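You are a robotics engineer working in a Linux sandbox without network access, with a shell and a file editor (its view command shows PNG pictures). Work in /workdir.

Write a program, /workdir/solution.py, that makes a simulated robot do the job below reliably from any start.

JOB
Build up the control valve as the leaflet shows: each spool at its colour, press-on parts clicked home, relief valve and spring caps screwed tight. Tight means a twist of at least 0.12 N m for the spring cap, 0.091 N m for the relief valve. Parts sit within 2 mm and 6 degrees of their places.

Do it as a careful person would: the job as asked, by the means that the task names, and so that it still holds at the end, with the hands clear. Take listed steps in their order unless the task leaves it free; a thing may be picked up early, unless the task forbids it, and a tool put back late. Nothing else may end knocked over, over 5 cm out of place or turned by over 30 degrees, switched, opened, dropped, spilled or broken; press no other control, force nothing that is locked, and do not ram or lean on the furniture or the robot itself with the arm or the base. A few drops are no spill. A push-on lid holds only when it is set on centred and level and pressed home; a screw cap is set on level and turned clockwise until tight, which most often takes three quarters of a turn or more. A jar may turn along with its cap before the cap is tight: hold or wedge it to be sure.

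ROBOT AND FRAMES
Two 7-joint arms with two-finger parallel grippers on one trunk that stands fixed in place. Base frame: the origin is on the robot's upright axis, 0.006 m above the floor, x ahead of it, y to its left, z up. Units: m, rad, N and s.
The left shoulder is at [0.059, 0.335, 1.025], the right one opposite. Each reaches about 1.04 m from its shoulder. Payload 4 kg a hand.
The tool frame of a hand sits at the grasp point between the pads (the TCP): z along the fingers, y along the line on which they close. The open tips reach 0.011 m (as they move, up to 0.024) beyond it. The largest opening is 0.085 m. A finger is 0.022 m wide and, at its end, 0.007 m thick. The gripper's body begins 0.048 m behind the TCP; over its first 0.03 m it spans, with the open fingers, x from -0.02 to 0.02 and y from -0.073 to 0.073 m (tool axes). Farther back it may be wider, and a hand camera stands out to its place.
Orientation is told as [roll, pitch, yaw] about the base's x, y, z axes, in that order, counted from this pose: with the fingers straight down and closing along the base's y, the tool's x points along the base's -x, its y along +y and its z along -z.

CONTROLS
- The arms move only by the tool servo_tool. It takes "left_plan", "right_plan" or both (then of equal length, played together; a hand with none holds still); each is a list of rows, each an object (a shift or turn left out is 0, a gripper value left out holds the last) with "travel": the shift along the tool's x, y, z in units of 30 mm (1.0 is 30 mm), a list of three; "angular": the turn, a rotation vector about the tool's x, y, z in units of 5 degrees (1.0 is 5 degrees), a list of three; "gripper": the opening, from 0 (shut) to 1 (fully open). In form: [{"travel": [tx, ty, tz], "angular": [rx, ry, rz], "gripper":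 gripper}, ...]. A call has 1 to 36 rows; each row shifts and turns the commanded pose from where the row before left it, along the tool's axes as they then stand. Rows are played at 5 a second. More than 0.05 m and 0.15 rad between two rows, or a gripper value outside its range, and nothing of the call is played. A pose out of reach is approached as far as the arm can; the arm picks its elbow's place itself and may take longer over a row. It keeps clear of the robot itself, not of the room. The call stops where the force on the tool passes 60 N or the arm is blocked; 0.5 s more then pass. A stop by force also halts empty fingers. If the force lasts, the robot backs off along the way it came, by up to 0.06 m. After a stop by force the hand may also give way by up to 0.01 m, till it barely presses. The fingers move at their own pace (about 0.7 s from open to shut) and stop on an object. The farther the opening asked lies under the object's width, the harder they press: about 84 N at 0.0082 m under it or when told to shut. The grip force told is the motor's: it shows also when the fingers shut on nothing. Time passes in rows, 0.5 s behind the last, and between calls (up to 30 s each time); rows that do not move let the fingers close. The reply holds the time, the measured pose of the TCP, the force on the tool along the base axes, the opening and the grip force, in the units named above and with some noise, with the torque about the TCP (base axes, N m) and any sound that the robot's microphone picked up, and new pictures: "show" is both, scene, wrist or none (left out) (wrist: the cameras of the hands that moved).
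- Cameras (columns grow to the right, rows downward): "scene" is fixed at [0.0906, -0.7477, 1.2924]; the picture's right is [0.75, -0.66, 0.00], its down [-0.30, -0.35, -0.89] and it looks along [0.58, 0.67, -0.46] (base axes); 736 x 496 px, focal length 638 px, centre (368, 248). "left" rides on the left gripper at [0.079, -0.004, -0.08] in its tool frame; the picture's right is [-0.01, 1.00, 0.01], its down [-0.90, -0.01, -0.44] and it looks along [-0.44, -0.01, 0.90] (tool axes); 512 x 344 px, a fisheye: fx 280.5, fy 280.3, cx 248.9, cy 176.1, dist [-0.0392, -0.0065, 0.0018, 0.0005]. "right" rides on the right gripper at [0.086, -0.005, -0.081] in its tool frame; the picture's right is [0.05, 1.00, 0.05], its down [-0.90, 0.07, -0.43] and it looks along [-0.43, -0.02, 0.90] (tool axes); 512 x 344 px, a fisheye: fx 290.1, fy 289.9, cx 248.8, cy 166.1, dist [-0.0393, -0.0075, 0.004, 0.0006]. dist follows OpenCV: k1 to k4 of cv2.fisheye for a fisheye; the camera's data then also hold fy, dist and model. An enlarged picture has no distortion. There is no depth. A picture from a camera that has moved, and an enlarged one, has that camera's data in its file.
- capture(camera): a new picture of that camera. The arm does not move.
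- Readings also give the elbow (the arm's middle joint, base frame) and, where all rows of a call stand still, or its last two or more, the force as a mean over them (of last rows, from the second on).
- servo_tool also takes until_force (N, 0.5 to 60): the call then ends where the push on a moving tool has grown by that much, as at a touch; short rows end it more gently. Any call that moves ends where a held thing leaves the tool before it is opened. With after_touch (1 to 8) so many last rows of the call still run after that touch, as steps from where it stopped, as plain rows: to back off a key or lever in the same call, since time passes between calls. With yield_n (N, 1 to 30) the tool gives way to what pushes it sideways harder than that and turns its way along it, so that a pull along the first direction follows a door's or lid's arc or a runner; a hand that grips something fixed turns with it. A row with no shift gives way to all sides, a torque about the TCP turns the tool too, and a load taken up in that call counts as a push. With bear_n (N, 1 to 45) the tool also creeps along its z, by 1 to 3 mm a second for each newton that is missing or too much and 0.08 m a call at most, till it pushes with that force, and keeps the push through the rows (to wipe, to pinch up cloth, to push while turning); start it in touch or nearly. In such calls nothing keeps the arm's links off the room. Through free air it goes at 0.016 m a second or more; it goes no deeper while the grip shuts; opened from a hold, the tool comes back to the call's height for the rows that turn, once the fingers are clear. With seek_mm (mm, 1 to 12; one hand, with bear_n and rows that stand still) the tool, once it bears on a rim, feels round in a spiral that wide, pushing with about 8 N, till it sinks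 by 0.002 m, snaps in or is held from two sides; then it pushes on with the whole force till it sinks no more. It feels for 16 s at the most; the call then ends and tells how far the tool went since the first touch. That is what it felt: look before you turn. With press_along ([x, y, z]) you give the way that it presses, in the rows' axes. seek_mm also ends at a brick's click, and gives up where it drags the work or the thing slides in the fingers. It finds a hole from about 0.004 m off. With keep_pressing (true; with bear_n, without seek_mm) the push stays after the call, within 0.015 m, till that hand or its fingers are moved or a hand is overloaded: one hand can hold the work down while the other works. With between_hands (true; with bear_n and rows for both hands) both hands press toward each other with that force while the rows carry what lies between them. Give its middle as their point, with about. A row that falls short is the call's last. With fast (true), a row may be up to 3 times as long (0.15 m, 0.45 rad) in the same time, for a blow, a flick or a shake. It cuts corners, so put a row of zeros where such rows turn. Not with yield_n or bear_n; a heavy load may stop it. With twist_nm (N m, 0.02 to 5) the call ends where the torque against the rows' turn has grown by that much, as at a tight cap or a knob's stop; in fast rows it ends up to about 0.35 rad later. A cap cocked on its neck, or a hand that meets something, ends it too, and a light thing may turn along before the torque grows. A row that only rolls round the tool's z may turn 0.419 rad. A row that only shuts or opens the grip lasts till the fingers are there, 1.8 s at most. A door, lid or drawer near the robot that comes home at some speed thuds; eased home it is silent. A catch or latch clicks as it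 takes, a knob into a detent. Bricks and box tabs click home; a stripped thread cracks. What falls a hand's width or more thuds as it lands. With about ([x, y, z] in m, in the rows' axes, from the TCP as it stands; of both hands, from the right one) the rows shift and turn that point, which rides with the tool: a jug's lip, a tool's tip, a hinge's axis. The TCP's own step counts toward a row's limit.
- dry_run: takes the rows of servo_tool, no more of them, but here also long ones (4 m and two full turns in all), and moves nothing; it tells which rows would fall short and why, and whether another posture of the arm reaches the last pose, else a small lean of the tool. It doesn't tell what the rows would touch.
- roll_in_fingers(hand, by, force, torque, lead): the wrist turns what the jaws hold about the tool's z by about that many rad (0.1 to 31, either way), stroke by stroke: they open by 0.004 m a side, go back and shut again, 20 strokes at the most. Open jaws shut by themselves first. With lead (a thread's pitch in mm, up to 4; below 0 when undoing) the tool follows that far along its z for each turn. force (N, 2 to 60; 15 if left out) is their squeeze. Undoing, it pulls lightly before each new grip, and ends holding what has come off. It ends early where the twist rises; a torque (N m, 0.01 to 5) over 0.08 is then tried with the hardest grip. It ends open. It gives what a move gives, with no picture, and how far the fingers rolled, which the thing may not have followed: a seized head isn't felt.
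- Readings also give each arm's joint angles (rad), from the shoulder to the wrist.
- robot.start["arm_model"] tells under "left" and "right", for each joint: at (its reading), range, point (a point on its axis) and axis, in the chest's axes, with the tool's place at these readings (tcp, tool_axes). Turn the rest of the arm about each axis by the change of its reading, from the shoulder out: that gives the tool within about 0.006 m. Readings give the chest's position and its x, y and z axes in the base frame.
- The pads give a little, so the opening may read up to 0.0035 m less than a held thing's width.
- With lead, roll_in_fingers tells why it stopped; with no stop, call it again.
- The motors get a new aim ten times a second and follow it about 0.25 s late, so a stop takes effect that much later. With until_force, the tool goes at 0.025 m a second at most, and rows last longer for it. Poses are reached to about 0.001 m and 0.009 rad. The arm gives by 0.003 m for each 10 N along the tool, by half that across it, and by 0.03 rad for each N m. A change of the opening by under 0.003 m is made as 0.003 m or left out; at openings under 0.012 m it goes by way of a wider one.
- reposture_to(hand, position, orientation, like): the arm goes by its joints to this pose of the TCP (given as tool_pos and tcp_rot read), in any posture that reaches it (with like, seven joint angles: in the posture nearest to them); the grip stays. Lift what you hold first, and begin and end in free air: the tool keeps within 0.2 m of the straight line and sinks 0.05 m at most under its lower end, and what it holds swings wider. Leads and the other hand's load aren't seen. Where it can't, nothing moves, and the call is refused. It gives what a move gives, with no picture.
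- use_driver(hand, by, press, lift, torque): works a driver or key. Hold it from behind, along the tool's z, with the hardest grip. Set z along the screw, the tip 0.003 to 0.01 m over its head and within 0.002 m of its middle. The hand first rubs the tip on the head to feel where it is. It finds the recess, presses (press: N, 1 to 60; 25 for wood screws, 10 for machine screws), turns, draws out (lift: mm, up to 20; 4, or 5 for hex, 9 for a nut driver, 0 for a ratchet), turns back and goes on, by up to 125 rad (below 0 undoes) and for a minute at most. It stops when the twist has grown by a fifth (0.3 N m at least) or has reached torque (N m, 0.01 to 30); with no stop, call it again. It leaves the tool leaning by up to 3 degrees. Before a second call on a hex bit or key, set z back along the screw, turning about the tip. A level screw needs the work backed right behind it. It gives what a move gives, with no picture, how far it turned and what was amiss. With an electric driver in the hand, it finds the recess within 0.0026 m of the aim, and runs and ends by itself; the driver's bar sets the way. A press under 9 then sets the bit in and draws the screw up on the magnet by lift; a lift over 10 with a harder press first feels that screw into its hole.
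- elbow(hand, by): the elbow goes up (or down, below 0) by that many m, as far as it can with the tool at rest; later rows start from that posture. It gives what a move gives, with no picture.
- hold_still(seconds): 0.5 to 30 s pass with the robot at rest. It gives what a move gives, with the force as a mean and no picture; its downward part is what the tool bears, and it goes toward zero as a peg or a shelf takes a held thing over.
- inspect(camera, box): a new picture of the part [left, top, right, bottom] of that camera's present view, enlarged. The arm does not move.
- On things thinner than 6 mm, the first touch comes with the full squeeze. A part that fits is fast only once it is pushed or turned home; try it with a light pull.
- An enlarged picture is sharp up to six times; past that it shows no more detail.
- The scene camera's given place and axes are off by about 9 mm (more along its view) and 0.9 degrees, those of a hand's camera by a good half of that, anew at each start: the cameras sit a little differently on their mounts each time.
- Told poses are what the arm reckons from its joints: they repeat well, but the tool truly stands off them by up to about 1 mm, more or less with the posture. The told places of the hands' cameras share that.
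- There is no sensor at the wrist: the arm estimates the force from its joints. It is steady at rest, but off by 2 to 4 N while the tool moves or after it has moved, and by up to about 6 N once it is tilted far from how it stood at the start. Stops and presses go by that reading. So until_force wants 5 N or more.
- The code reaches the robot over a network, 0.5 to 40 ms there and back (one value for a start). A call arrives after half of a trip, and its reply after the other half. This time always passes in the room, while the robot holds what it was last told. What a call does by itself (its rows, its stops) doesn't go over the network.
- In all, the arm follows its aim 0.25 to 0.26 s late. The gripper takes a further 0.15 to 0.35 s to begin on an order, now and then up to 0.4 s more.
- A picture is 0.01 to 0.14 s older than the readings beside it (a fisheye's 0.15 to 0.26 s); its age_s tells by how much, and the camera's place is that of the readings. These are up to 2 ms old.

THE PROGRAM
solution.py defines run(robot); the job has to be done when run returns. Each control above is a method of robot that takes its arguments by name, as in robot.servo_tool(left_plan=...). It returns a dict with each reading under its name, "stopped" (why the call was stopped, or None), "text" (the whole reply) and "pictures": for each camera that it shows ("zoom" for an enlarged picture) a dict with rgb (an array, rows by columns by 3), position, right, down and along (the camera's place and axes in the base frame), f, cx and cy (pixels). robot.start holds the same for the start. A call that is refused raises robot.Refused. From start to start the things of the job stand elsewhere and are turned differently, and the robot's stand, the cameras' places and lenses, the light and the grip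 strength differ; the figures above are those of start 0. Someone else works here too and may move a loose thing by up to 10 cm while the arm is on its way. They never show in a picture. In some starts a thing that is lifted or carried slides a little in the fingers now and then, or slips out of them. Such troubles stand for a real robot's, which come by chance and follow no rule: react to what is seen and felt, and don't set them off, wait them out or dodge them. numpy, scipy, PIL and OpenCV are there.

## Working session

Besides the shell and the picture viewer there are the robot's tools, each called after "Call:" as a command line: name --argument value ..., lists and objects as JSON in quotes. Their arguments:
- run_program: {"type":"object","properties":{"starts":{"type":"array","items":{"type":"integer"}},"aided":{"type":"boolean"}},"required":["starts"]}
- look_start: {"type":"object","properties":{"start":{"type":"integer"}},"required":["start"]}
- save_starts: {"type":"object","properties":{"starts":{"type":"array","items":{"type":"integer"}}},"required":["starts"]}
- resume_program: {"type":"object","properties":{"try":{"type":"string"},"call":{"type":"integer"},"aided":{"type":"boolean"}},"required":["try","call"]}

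Start 0 reads:
t: 0.0
left_tool_pos: [0.474, 0.2651, 1.0737]
left_tcp_rot: [0.0, 0.0, 0.002]
left_force: [0.0, 0.0, 0.0]
left_wrist_torque: [0.0, 0.0, 0.0]
left_gripper_width: 0.0853
left_gripper_force: 0.0
left_joint angles: [-0.101, 0.283, -0.347, 1.454, 0.096, 1.421, 2.894]
left_elbow: [0.174, 0.3479, 1.4291]
right_tool_pos: [0.3727, -0.0512, 1.0538]
right_tcp_rot: [0.0, 0.0, -0.002]
right_force: [0.0, 0.0, 0.0]
right_wrist_torque: [0.0, 0.0, 0.0]
right_gripper_width: 0.0853
right_gripper_force: 0.1
right_joint angles: [0.6, 0.278, -0.168, 1.511, 0.047, 1.356, 2.368]
right_elbow: [0.157, -0.2701, 1.4301]
chest position: [-0.0001, 0.0, 1.0246]
chest axes: [[1.0, 0.0003, 0.0], [-0.0003, 1.0, 0.0], [0.0, 0.0, 1.0]]
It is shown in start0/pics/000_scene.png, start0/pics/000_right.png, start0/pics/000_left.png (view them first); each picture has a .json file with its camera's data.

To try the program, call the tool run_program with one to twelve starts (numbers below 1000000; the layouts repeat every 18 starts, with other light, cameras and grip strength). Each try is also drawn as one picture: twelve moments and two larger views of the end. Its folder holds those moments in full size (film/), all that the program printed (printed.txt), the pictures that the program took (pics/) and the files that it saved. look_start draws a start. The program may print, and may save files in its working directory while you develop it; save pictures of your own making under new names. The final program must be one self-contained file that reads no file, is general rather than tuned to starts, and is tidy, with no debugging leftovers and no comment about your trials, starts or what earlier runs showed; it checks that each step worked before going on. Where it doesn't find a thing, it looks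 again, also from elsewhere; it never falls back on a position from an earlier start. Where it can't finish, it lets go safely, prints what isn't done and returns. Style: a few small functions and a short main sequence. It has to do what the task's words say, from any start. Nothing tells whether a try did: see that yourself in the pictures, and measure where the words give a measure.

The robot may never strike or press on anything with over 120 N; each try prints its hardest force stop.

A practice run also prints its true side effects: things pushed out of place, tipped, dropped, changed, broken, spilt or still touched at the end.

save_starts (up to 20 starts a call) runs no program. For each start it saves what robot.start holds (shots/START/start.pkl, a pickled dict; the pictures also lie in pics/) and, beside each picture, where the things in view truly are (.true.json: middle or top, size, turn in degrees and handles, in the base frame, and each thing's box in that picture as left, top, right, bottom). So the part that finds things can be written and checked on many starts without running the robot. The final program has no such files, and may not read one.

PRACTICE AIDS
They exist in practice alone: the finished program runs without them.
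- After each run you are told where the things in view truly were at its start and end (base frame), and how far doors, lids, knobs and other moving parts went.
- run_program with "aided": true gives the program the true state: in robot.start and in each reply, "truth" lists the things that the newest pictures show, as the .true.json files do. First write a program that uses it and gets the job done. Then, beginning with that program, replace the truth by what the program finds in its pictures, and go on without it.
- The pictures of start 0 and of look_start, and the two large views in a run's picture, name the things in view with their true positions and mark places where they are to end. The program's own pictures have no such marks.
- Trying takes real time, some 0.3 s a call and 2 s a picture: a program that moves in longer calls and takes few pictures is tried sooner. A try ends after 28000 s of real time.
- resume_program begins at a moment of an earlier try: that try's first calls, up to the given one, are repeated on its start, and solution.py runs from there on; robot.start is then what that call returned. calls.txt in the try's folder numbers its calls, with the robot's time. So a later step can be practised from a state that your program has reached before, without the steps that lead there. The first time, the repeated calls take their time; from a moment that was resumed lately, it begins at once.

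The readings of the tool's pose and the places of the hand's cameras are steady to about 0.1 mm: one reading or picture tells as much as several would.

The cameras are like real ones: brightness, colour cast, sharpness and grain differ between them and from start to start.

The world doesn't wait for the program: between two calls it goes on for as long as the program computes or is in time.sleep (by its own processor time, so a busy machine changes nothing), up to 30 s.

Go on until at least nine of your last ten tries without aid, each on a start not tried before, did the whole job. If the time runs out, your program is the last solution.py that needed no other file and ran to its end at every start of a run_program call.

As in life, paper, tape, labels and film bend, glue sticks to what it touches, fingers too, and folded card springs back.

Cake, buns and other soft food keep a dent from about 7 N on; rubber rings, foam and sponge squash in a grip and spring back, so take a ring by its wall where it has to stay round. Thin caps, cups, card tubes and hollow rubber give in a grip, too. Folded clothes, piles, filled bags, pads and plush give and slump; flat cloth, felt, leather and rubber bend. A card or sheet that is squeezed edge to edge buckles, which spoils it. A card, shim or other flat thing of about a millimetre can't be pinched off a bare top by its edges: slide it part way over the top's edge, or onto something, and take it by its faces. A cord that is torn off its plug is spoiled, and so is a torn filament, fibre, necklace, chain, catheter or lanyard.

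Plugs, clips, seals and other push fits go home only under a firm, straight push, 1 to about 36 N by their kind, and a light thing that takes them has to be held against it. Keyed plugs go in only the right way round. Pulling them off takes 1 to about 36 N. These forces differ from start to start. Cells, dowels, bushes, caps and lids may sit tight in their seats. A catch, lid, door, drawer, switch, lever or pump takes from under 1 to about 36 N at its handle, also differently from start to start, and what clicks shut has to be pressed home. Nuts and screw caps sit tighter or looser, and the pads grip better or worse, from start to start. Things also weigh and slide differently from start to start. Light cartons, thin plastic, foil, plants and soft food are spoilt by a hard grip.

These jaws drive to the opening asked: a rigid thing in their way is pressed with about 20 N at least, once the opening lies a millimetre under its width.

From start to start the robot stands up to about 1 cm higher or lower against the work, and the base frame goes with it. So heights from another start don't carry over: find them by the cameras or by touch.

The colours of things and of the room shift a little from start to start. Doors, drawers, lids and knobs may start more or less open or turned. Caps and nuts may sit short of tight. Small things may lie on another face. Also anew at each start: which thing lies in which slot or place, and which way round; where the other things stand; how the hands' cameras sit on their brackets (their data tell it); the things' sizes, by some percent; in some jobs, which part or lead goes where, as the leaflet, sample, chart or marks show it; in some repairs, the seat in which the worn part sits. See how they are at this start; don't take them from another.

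```bash
cd /workdir && ls -laR . | head -50 && cat start0/pics/*.json; nproc; free -g; python3 -c "import cv2, scipy, numpy; print(cv2.__version__, scipy.__version__, numpy.__version__)"
```

```text
.:
total 16
drwxr-xr-x  4 agent agent 4096 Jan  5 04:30 .
drwxr-xr-x 22 root  root  4096 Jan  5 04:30 ..
drwxr-xr-x  2 agent agent 4096 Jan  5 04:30 pics
drwxr-xr-x  3 agent agent 4096 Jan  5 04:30 start0

./pics:
total 8
drwxr-xr-x 2 agent agent 4096 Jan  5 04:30 .
drwxr-xr-x 4 agent agent 4096 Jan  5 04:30 ..

./start0:
total 12
drwxr-xr-x 3 agent agent 4096 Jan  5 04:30 .
drwxr-xr-x 4 agent agent 4096 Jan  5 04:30 ..
drwxr-xr-x 2 agent agent 4096 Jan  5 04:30 pics

./start0/pics:
total 1056
drwxr-xr-x 2 agent agent   4096 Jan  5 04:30 .
drwxr-xr-x 3 agent agent   4096 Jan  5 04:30 ..
-rw-r--r-- 1 agent agent    277 Jan  1  1970 000_left.json
-rw-r--r-- 1 agent agent 243080 Jan  1  1970 000_left.png
-rw-r--r-- 1 agent agent    273 Jan  1  1970 000_right.json
-rw-r--r-- 1 agent agent 265549 Jan  1  1970 000_right.png
-rw-r--r-- 1 agent agent    198 Jan  1  1970 000_scene.json
-rw-r--r-- 1 agent agent 546573 Jan  1  1970 000_scene.png
{"position": [0.3961, 0.2613, 1.1529], "right": [0.0123, 0.9999, -0.0064], "down": [0.8997, -0.0083, 0.4365], "along": [0.4364, -0.0111, -0.8997], "f": 280.5, "cx": 248.9, "cy": 176.1, "fy": 280.3, "dist": [-0.0392, -0.0065, 0.0018, 0.0005], "model": "fisheye", "age_s": 0.218}{"position": [0.2864, -0.055, 1.1348], "right": [-0.05, 0.9978, -0.0452], "down": [0.9012, 0.0646, 0.4286], "along": [0.4305, -0.0193, -0.9024], "f": 290.1, "cx": 248.8, "cy": 166.1, "fy": 289.9, "dist": [-0.0393, -0.0075, 0.004, 0.0006], "model": "fisheye", "age_s": 0.18}{"position": [0.0906, -0.7477, 1.2924], "right": [0.7538, -0.6571, 0.0], "down": [-0.3028, -0.3474, -0.8875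], "along": [0.5832, 0.669, -0.4609], "f": 637.5, "cx": 368.0, "cy": 248.0, "age_s": 0.086}2
               total        used        free      shared  buff/cache   available
Mem:               3           0           3           0           0           3
Swap:              0           0           0
4.12.0 1.16.1 2.3.5
```

View /workdir/start0/pics/000_scene.png

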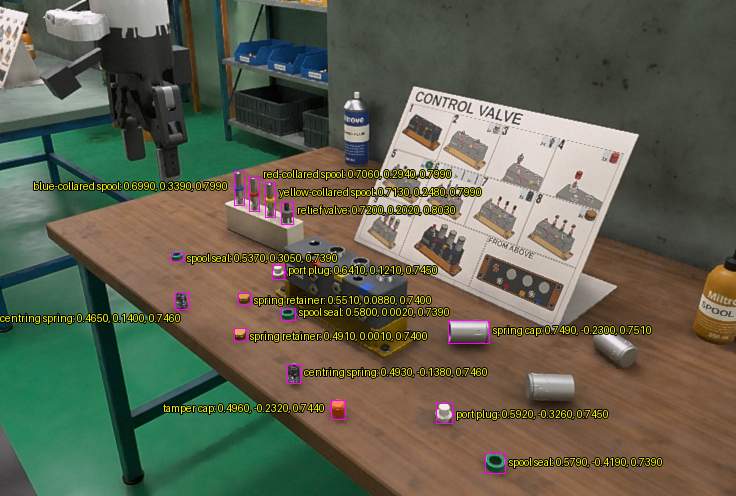

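View /workdir/start0/pics/000_right.png

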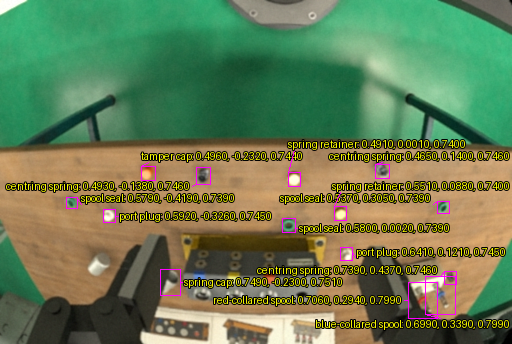

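View /workdir/start0/pics/000_left.png

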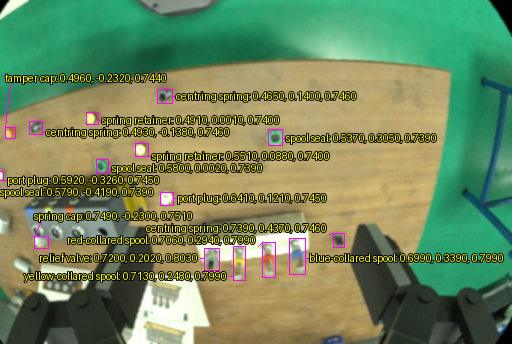

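Call:
save_starts --starts '[0,1,2,3,4,5,6,7,8,9,10,11,12,13,14,15,16,17]'

```text
shots/0: start.pkl, pics/000_scene.true.json, pics/000_right.true.json, pics/000_left.true.json
shots/1: start.pkl, pics/000_scene.true.json, pics/000_right.true.json, pics/000_left.true.json
shots/2: start.pkl, pics/000_scene.true.json, pics/000_right.true.json, pics/000_left.true.json
shots/3: start.pkl, pics/000_scene.true.json, pics/000_right.true.json, pics/000_left.true.json
shots/4: start.pkl, pics/000_scene.true.json, pics/000_right.true.json, pics/000_left.true.json
shots/5: start.pkl, pics/000_scene.true.json, pics/000_right.true.json, pics/000_left.true.json
shots/6: start.pkl, pics/000_scene.true.json, pics/000_right.true.json, pics/000_left.true.json
shots/7: start.pkl, pics/000_scene.true.json, pics/000_right.true.json, pics/000_left.true.json
shots/8: start.pkl, pics/000_scene.true.json, pics/000_right.true.json, pics/000_left.true.json
shots/9: start.pkl, pics/000_scene.true.json, pics/000_right.true.json, pics/000_left.true.json
shots/10: start.pkl, pics/000_scene.true.json, pics/000_right.true.json, pics/000_left.true.json
shots/11: start.pkl, pics/000_scene.true.json, pics/000_right.true.json, pics/000_left.true.json
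shots/12: start.pkl, pics/000_scene.true.json, pics/000_right.true.json, pics/000_left.true.json
shots/13: start.pkl, pics/000_scene.true.json, pics/000_right.true.json, pics/000_left.true.json
shots/14: start.pkl, pics/000_scene.true.json, pics/000_right.true.json, pics/000_left.true.json
shots/15: start.pkl, pics/000_scene.true.json, pics/000_right.true.json, pics/000_left.true.json
shots/16: start.pkl, pics/000_scene.true.json, pics/000_right.true.json, pics/000_left.true.json
shots/17: start.pkl, pics/000_scene.true.json, pics/000_right.true.json, pics/000_left.true.json
```

```bash
cd /workdir && ls shots/0 shots/0/pics && cat shots/0/pics/000_scene.true.json; echo; python3 -c "
import pickle
d=pickle.load(open('shots/0/start.pkl','rb'))
for k,v in d.items():
    if k=='pictures':
        for c,p in v.items(): print(c,{a:(b if a!='rgb' else b.shape) for a,b in p.items()})
    else: print(k,':',v)
"
```

```text
shots/0:
pics
start.pkl

shots/0/pics:
000_left.json
000_left.png
000_left.true.json
000_right.json
000_right.png
000_right.true.json
000_scene.json
000_scene.png
000_scene.true.json
{"time_s": 0.0, "things": [{"name": "red-collared spool", "centre": [0.706, 0.294, 0.799], "size": [0.019, 0.019, 0.122], "yaw": -15.0, "tilt": 0, "foot_top_z": [0.738, 0.86], "box": [249, 177, 259, 211]}, {"name": "centring spring", "centre": [0.739, 0.437, 0.746], "size": [0.017, 0.017, 0.024], "yaw": -70.0, "tilt": 0, "foot_top_z": [0.734, 0.758]}, {"name": "yellow-collared spool", "centre": [0.713, 0.248, 0.799], "size": [0.019, 0.019, 0.122], "yaw": 125.0, "tilt": 0, "foot_top_z": [0.738, 0.86], "box": [265, 182, 275, 217]}, {"name": "centring spring", "centre": [0.493, -0.138, 0.746], "size": [0.017, 0.017, 0.024], "yaw": -48.0, "tilt": 0, "foot_top_z": [0.734, 0.758], "box":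 [287, 364, 300, 383]}, {"name": "blue-collared spool", "centre": [0.699, 0.339, 0.799], "size": [0.019, 0.019, 0.122], "yaw": -85.0, "tilt": 0, "foot_top_z": [0.738, 0.86], "box": [234, 171, 244, 205]}, {"name": "centring spring", "centre": [0.465, 0.14, 0.746], "size": [0.017, 0.017, 0.024], "yaw": -126.0, "tilt": 0, "foot_top_z": [0.734, 0.758], "box": [175, 292, 188, 309]}, {"name": "port plug", "centre": [0.641, 0.121, 0.745], "size": [0.02, 0.02, 0.021], "yaw": 74.0, "tilt": 0, "foot_top_z": [0.734, 0.756], "box": [272, 265, 284, 279]}, {"name": "port plug", "centre": [0.592, -0.326, 0.745], "size": [0.02, 0.02, 0.021], "yaw": -153.0, "tilt": 0, "foot_top_z": [0.734, 0.756], "box": [436, 403, 452, 423]}, {"name": "relief valve", "centre": [0.72, 0.202, 0.803], "size": [0.027, 0.023, 0.059], "yaw": 56.0, "tilt": 0, "foot_top_z": [0.773, 0.833], "box": [281, 202, 293, 224]}, {"name": "tamper cap", "centre": [0.496, -0.232, 0.744], "size": [0.017, 0.017, 0.019], "yaw": 143.0, "tilt": 0, "foot_top_z": [0.734, 0.753], "box": [331, 400, 345, 419]}, {"name": "spool seal", "centre": [0.579, -0.419, 0.739], "size": [0.022, 0.022, 0.009], "yaw": 175.0, "tilt": 0, "foot_top_z": [0.734, 0.744], "box": [485, 453, 505, 473]}, {"name": "spool seal", "centre": [0.58, 0.002, 0.739], "size": [0.022, 0.022, 0.009], "yaw": 6.0, "tilt": 0, "foot_top_z": [0.734, 0.744], "box": [281, 308, 295, 320]}, {"name": "spool seal", "centre": [0.537, 0.305, 0.739], "size": [0.022, 0.022, 0.009], "yaw": -39.0, "tilt": 0, "foot_top_z": [0.734, 0.744], "box": [171, 252, 183, 261]}, {"name": "spring retainer", "centre": [0.551, 0.088, 0.74], "size": [0.019, 0.019, 0.011], "yaw": -62.0, "tilt": 0, "foot_top_z": [0.734, 0.745], "box": [238, 293, 250, 304]}, {"name": "spring retainer", "centre": [0.491,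 0.001, 0.74], "size": [0.019, 0.019, 0.011], "yaw": 93.0, "tilt": 0, "foot_top_z": [0.734, 0.745], "box": [234, 328, 246, 341]}, {"name": "spring cap", "centre": [0.749, -0.23, 0.751], "size": [0.034, 0.034, 0.057], "yaw": -41.0, "tilt": 90, "foot_top_z": [0.734, 0.769], "box": [448, 320, 489, 343]}]}
stopped : None
text : t: 0.0
left_tool_pos: [0.474, 0.2651, 1.0737]
left_tcp_rot: [0.0, 0.0, 0.002]
left_force: [0.0, 0.0, 0.0]
left_wrist_torque: [0.0, 0.0, 0.0]
left_gripper_width: 0.0853
left_gripper_force: 0.0
left_joint angles: [-0.101, 0.283, -0.347, 1.454, 0.096, 1.421, 2.894]
left_elbow: [0.174, 0.3479, 1.4291]
right_tool_pos: [0.3727, -0.0512, 1.0538]
right_tcp_rot: [0.0, 0.0, -0.002]
right_force: [0.0, 0.0, 0.0]
right_wrist_torque: [0.0, 0.0, 0.0]
right_gripper_width: 0.0853
right_gripper_force: 0.1
right_joint angles: [0.6, 0.278, -0.168, 1.511, 0.047, 1.356, 2.368]
right_elbow: [0.157, -0.2701, 1.4301]
chest position: [-0.0001, 0.0, 1.0246]
chest axes: [[1.0, 0.0003, 0.0], [-0.0003, 1.0, 0.0], [0.0, 0.0, 1.0]]
t : 0.0
left_tool_pos : [0.474, 0.2651, 1.0737]
left_tcp_rot : [0.0, 0.0, 0.002]
left_force : [0.0, 0.0, 0.0]
left_wrist_torque : [0.0, 0.0, 0.0]
left_gripper_width : 0.0853
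left_gripper_force : 0.0
left_joint angles : [-0.101, 0.283, -0.347, 1.454, 0.096, 1.421, 2.894]
left_elbow : [0.174, 0.3479, 1.4291]
right_tool_pos : [0.3727, -0.0512, 1.0538]
right_tcp_rot : [0.0, 0.0, -0.002]
right_force : [0.0, 0.0, 0.0]
right_wrist_torque : [0.0, 0.0, 0.0]
right_gripper_width : 0.0853
right_gripper_force : 0.1
right_joint angles : [0.6, 0.278, -0.168, 1.511, 0.047, 1.356, 2.368]
right_elbow : [0.157, -0.2701, 1.4301]
chest position : [-0.0001, 0.0, 1.0246]
chest axes : [[1.0, 0.0003, 0.0], [-0.0003, 1.0, 0.0], [0.0, 0.0, 1.0]]
scene {'position': array([ 0.0906, -0.7477,  1.2924]), 'right': array([ 0.7538, -0.6571,  0.    ]), 'down': array([-0.3028, -0.3474, -0.8875]), 'along': array([ 0.5832,  0.669 , -0.4609]), 'f': 637.5, 'cx': 368.0, 'cy': 248.0, 'age_s': 0.086, 'rgb': (496, 736, 3)}
right {'position': array([ 0.2864, -0.055 ,  1.1348]), 'right': array([-0.05  ,  0.9978, -0.0452]), 'down': array([0.9012, 0.0646, 0.4286]), 'along': array([ 0.4305, -0.0193, -0.9024]), 'f': 290.1, 'cx': 248.8, 'cy': 166.1, 'fy': 289.9, 'dist': array([-0.0393, -0.0075,  0.004 ,  0.0006]), 'model': 'fisheye', 'age_s': 0.18, 'rgb': (344, 512, 3)}
left {'position': array([0.3961, 0.2613, 1.1529]), 'right': array([ 0.0123,  0.9999, -0.0064]), 'down': array([ 0.8997, -0.0083,  0.4365]), 'along': array([ 0.4364, -0.0111, -0.8997]), 'f': 280.5, 'cx': 248.9, 'cy': 176.1, 'fy': 280.3, 'dist': array([-0.0392, -0.0065,  0.0018,  0.0005]), 'model': 'fisheye', 'age_s': 0.218, 'rgb': (344, 512, 3)}
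arm_model : {'left': {'at': [-0.10193, 0.28274, -0.34784, 1.45386, 0.09669, 1.42122, 2.89306], 'range': [[-3.05433, 3.05433], [-2.19911, 2.19911], [-3.05433, 3.05433], [0.03491, 2.53073], [-3.05433, 3.05433], [-2.04204, 2.04204], [-3.05433, 3.05433]], 'point': [[0.06, 0.33, -0.1284], [0.0595, 0.3353, 0.0], [0.1172, 0.3477, 0.202], [0.1741, 0.3475, 0.4047], [0.3725, 0.2908, 0.3743], [0.474, 0.265, 0.3586], [0.474, 0.2648, 0.1911]], 'axis': [[0.0, 0.0, -1.0], [-0.1018, 0.9948, 0.0], [0.2775, 0.0284, 0.9603], [0.2299, 0.9686, -0.0951], [0.9588, -0.2422, -0.1485], [0.245, 0.9695, 0.0003], [0.0005, 0.0002, -1.0]], 'slides': [False, False, False, False, False, False, False], 'tcp': [0.4741, 0.2649, 0.0491], 'tool_axes': [[-1.0, -0.0011, -0.0005], [-0.0011, 1.0, 0.0002], [0.0005, 0.0002, -1.0]]}, 'right': {'at': [0.59987, 0.27681, -0.16825, 1.51215, 0.0473, 1.35664, 2.36754], 'range': [[-3.05433, 3.05433], [-2.19911, 2.19911], [-3.05433, 3.05433], [0.03491, 2.53073], [-3.05433, 3.05433], [-2.04204, 2.04204], [-3.05433, 3.05433]], 'point': [[0.06, -0.33, -0.1284], [0.063, -0.3344, 0.0], [0.1141, -0.3072, 0.2024], [0.1572, -0.2702, 0.405], [0.2987, -0.1235, 0.361], [0.3728, -0.0512, 0.3385], [0.3727, -0.0511, 0.171]], 'axis': [[0.0, 0.0, 1.0], [-0.5645, 0.8254, 0.0], [-0.2256, -0.1543, -0.9619], [-0.6895, 0.7228, 0.0458], [-0.7003, -0.6815, 0.2126], [-0.6975, 0.7166, -0.0004], [-0.0002, 0.0004, 1.0]], 'slides': [False, False, False, False, False, False, False], 'tcp': [0.3727, -0.0512, 0.029], 'tool_axes': [[-1.0, 0.0022, -0.0002], [0.0022, 1.0, -0.0004], [0.0002, -0.0004, -1.0]]}}
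```

View /workdir/shots/0/pics/000_scene.png

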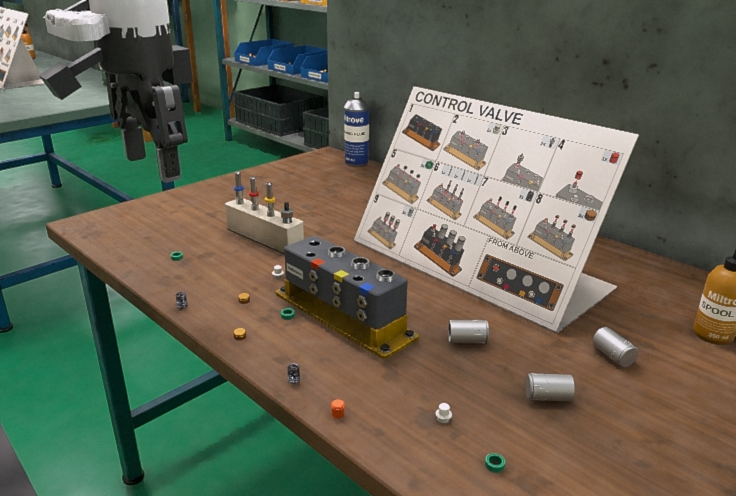

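```bash
cd /workdir && cat > solution.py <<'EOF'
import numpy as np, cv2, pickle
def run(robot):
    print(robot.start.get('truth'))
    boxes = [[350,80,650,335],[395,95,520,180],[480,115,620,210],[375,145,500,230],[460,185,600,275],[355,190,480,285],[460,230,590,320],[270,225,425,360],[210,165,320,255],[430,305,650,420],[220,280,360,430]]
    for i,b in enumerate(boxes):
        r = robot.inspect(camera='scene', box=b)
        p = r['pictures']['zoom']
        print(i, p['rgb'].shape, {k:v for k,v in p.items() if k!='rgb'}, r['text'])
        print(r.get('truth'))
        cv2.imwrite(f'z{i}.png', p['rgb'][...,::-1])
EOF
```

```text
(no output)
```

Call:
run_program --starts '[0]' --aided true

```text
start 0: the program ran to its end; ended at 0 s after 11 calls; force stops 0; side effects: none; picture: runs/002_start0/film.png
truly, at the start (base frame, m): red-collared spool middle [0.706, 0.294, 0.799], turned -15.0 degrees; centring spring middle [0.739, 0.437, 0.746], turned -70.0 degrees; yellow-collared spool middle [0.713, 0.248, 0.799], turned 125.0 degrees; centring spring middle [0.493, -0.138, 0.746], turned -48.0 degrees; blue-collared spool middle [0.699, 0.339, 0.799], turned -85.0 degrees; centring spring middle [0.465, 0.14, 0.746], turned -126.0 degrees; port plug middle [0.641, 0.121, 0.745], turned 74.0 degrees; port plug middle [0.592, -0.326, 0.745], turned -153.0 degrees; relief valve middle [0.72, 0.202, 0.803], turned 56.0 degrees; tamper cap middle [0.496, -0.232, 0.744], turned 143.0 degrees; spool seal middle [0.579, -0.419, 0.739], turned 175.0 degrees; spool seal middle [0.58, 0.002, 0.739], turned 6.0 degrees; spool seal middle [0.537, 0.305, 0.739], turned -39.0 degrees; spring retainer middle [0.551, 0.088, 0.74], turned -62.0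 degrees; spring retainer middle [0.491, 0.001, 0.74], turned 93.0 degrees; spring cap middle [0.749, -0.23, 0.751], turned -41.0 degrees
truly, at the end (base frame, m): red-collared spool middle [0.706, 0.294, 0.799], turned -15.0 degrees; centring spring middle [0.739, 0.437, 0.746], turned -70.0 degrees; yellow-collared spool middle [0.713, 0.248, 0.799], turned 125.0 degrees; centring spring middle [0.493, -0.138, 0.746], turned -48.0 degrees; blue-collared spool middle [0.699, 0.339, 0.799], turned -85.0 degrees; centring spring middle [0.465, 0.14, 0.746], turned -126.0 degrees; port plug middle [0.641, 0.121, 0.745], turned 74.0 degrees; port plug middle [0.592, -0.326, 0.745], turned -153.0 degrees; relief valve middle [0.72, 0.202, 0.803], turned 56.0 degrees; tamper cap middle [0.496, -0.232, 0.744], turned 143.0 degrees; spool seal middle [0.579, -0.419, 0.739], turned 175.0 degrees; spool seal middle [0.58, 0.002, 0.739], turned 6.0 degrees; spool seal middle [0.537, 0.305, 0.739], turned -39.0 degrees; spring retainer middle [0.551, 0.088, 0.74], turned -62.0 degrees; spring retainer middle [0.491, 0.001, 0.74], turned 93.0 degrees; spring cap middle [0.749, -0.23, 0.751], turned -41.0 degrees
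 -0.3474, -0.8875]), 'along': array([ 0.5832,  0.669 , -0.4609]), 'f': 2108.1, 'cx': 625.9, 'cy': -105.8, 'age_s': 0.074} 3.31 times; it has an f, cx and cy of its own
[{'name': 'red-collared spool', 'centre': [0.706, 0.294, 0.799], 'size': [0.019, 0.019, 0.122], 'yaw': -15.0, 'tilt': 0, 'foot_top_z': [0.738, 0.86]}, {'name': 'centring spring', 'centre': [0.739, 0.437, 0.746], 'size': [0.017, 0.017, 0.024], 'yaw': -70.0, 'tilt': 0, 'foot_top_z': [0.734, 0.758]}, {'name': 'yellow-collared spool', 'centre': [0.713, 0.248, 0.799], 'size': [0.019, 0.019, 0.122], 'yaw': 125.0, 'tilt': 0, 'foot_top_z': [0.738, 0.86]}, {'name': 'centring spring', 'centre': [0.493, -0.138, 0.746], 'size': [0.017, 0.017, 0.024], 'yaw': -48.0, 'tilt': 0, 'foot_top_z': [0.734, 0.758]}, {'name': 'blue-collared spool', 'centre': [0.699, 0.339, 0.799], 'size': [0.019, 0.019, 0.122], 'yaw': -85.0, 'tilt': 0, 'foot_top_z': [0.738, 0.86]}, {'name': 'centring spring', 'centre': [0.465, 0.14, 0.746], 'size': [0.017, 0.017, 0.024], 'yaw': -126.0, 'tilt': 0, 'foot_top_z': [0.734, 0.758]}, {'name': 'port plug', 'centre': [0.641, 0.121, 0.745], 'size': [0.02, 0.02, 0.021], 'yaw': 74.0, 'tilt': 0, 'foot_top_z': [0.734, 0.756]}, {'name': 'port plug', 'centre': [0.592, -0.326, 0.745], 'size': [0.02, 0.02, 0.021], 'yaw': -153.0, 'tilt': 0, 'foot_top_z': [0.734, 0.756]}, {'name': 'relief valve', 'centre': [0.72, 0.202, 0.803], 'size': [0.027, 0.023, 0.059], 'yaw': 56.0, 'tilt': 0, 'foot_top_z': [0.773, 0.833]}, {'name': 'tamper cap', 'centre': [0.496, -0.232, 0.744], 'size': [0.017, 0.017, 0.019], 'yaw': 143.0, 'tilt': 0, 'foot_top_z': [0.734, 0.753]}, {'name': 'spool seal', 'centre': [0.579, -0.419, 0.739], 'size': [0.022, 0.022, 0.009], 'yaw': 175.0, 'tilt': 0, 'foot_top_z': [0.734, 0.744]}, {'name': 'spool seal',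 'centre': [0.58, 0.002, 0.739], 'size': [0.022, 0.022, 0.009], 'yaw': 6.0, 'tilt': 0, 'foot_top_z': [0.734, 0.744]}, {'name': 'spool seal', 'centre': [0.537, 0.305, 0.739], 'size': [0.022, 0.022, 0.009], 'yaw': -39.0, 'tilt': 0, 'foot_top_z': [0.734, 0.744]}, {'name': 'spring retainer', 'centre': [0.551, 0.088, 0.74], 'size': [0.019, 0.019, 0.011], 'yaw': -62.0, 'tilt': 0, 'foot_top_z': [0.734, 0.745]}, {'name': 'spring retainer', 'centre': [0.491, 0.001, 0.74], 'size': [0.019, 0.019, 0.011], 'yaw': 93.0, 'tilt': 0, 'foot_top_z': [0.734, 0.745]}, {'name': 'spring cap', 'centre': [0.749, -0.23, 0.751], 'size': [0.034, 0.034, 0.057], 'yaw': -41.0, 'tilt': 90, 'foot_top_z': [0.734, 0.769]}]
```

```bash
cd /workdir && ls -R runs | head -70; cat runs/002_start0/calls.txt; cut -c1-400 runs/002_start0/printed.txt | grep -v '^\['
```

```text
runs:
002_start0

runs/002_start0:
calls.txt
film
film.png
pics
printed.txt
solution.py
z0.png
z1.png
z10.png
z2.png
z3.png
z4.png
z5.png
z6.png
z7.png
z8.png
z9.png

runs/002_start0/film:
00_0s.png
01_0s.png
02_0s.png
03_0s.png
04_0s.png
05_0s.png
06_0s.png
07_0s.png
08_0s.png
09_0s.png
10_0s.png
11_0s.png

runs/002_start0/pics:
000_left.json
000_left.png
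000_right.json
000_right.png
000_scene.json
000_scene.png
001_zoom.json
001_zoom.png
002_zoom.json
002_zoom.png
003_zoom.json
003_zoom.png
004_zoom.json
004_zoom.png
005_zoom.json
005_zoom.png
006_zoom.json
006_zoom.png
007_zoom.json
007_zoom.png
008_zoom.json
008_zoom.png
009_zoom.json
009_zoom.png
010_zoom.json
010_zoom.png
011_zoom.json
011_zoom.png
1 0.0 s inspect
2 0.1 s inspect
3 0.1 s inspect
4 0.1 s inspect
5 0.2 s inspect
6 0.2 s inspect
7 0.3 s inspect
8 0.3 s inspect
9 0.3 s inspect
10 0.4 s inspect
11 0.4 s inspect
0 (496, 736, 3) {'position': array([ 0.0906, -0.7477,  1.2924]), 'right': array([ 0.7538, -0.6571,  0.    ]), 'down': array([-0.3028, -0.3474, -0.8875]), 'along': array([ 0.5832,  0.669 , -0.4609]), 'f': 1240.0, 'cx': 111.2, 'cy': 326.8, 'age_s': 0.093} 1.95 times; it has an f, cx and cy of its own
1 (496, 736, 3) {'position': array([ 0.0906, -0.7477,  1.2924]), 'right': array([ 0.7538, -0.6571,  0.    ]), 'down': array([-0.3028, -0.3474, -0.8875]), 'along': array([ 0.5832,  0.669 , -0.4609]), 'f': 3720.1, 'cx': -154.3, 'cy': 892.8, 'age_s': 0.09} 5.84 times; it has an f, cx and cy of its own
2 (496, 736, 3) {'position': array([ 0.0906, -0.7477,  1.2924]), 'right': array([ 0.7538, -0.6571,  0.    ]), 'down': array([-0.3028, -0.3474, -0.8875]), 'along': array([ 0.5832,  0.669 , -0.4609]), 'f': 3328.5, 'cx': -582.2, 'cy': 694.4, 'age_s': 0.096} 5.22 times; it has an f, cx and cy of its own
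3 (496, 736, 3) {'position': array([ 0.0906, -0.7477,  1.2924]), 'right': array([ 0.7538, -0.6571,  0.    ]), 'down': array([-0.3028, -0.3474, -0.8875]), 'along': array([ 0.5832,  0.669 , -0.4609]), 'f': 3720.1, 'cx': -37.6, 'cy': 601.0, 'age_s': 0.07} 5.84 times; it has an f, cx and cy of its own
4 (496, 736, 3) {'position': array([ 0.0906, -0.7477,  1.2924]), 'right': array([ 0.7538, -0.6571,  0.    ]), 'down': array([-0.3028, -0.3474, -0.8875]), 'along': array([ 0.5832,  0.669 , -0.4609]), 'f': 3351.5, 'cx': -483.7, 'cy': 342.6, 'age_s': 0.077} 5.26 times; it has an f, cx and cy of its own
5 (496, 736, 3) {'position': array([ 0.0906, -0.7477,  1.2924]), 'right': array([ 0.7538, -0.6571,  0.    ]), 'down': array([-0.3028, -0.3474, -0.8875]), 'along': array([ 0.5832,  0.669 , -0.4609]), 'f': 3328.5, 'cx': 109.6, 'cy': 302.8, 'age_s': 0.093} 5.22 times; it has an f, cx and cy of its own
6 (496, 736, 3) {'position': array([ 0.0906, -0.7477,  1.2924]), 'right': array([ 0.7538, -0.6571,  0.    ]), 'down': array([-0.3028, -0.3474, -0.8875]), 'along': array([ 0.5832,  0.669 , -0.4609]), 'f': 3513.4, 'cx': -497.2, 'cy': 99.2, 'age_s': 0.067} 5.51 times; it has an f, cx and cy of its own
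7 (496, 736, 3) {'position': array([ 0.0906, -0.7477,  1.2924]), 'right': array([ 0.7538, -0.6571,  0.    ]), 'down': array([-0.3028, -0.3474, -0.8875]), 'along': array([ 0.5832,  0.669 , -0.4609]), 'f': 2342.3, 'cx': 443.3, 'cy': 84.5, 'age_s': 0.097} 3.67 times; it has an f, cx and cy of its own
8 (496, 736, 3) {'position': array([ 0.0906, -0.7477,  1.2924]), 'right': array([ 0.7538, -0.6571,  0.    ]), 'down': array([-0.3028, -0.3474, -0.8875]), 'along': array([ 0.5832,  0.669 , -0.4609]), 'f': 3513.4, 'cx': 935.6, 'cy': 457.4, 'age_s': 0.07} 5.51 times; it has an f, cx and cy of its own
9 (496, 736, 3) {'position': array([ 0.0906, -0.7477,  1.2924]), 'right': array([ 0.7538, -0.6571,  0.    ]), 'down': array([-0.3028, -0.3474, -0.8875]), 'along': array([ 0.5832,  0.669 , -0.4609]), 'f': 2132.8, 'cx': -207.4, 'cy': -135.1, 'age_s': 0.067} 3.35 times; it has an f, cx and cy of its own
10 (496, 736, 3) {'position': array([ 0.0906, -0.7477,  1.2924]), 'right': array([ 0.7538, -0.6571,  0.    ]), 'down': array([-0.3028, -0.3474, -0.8875]), 'along': array([ 0.5832,  0.669 , -0.4609]), 'f': 2108.1, 'cx': 625.9, 'cy': -105.8, 'age_s': 0.074} 3.31 times; it has an f, cx and cy of its own
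```

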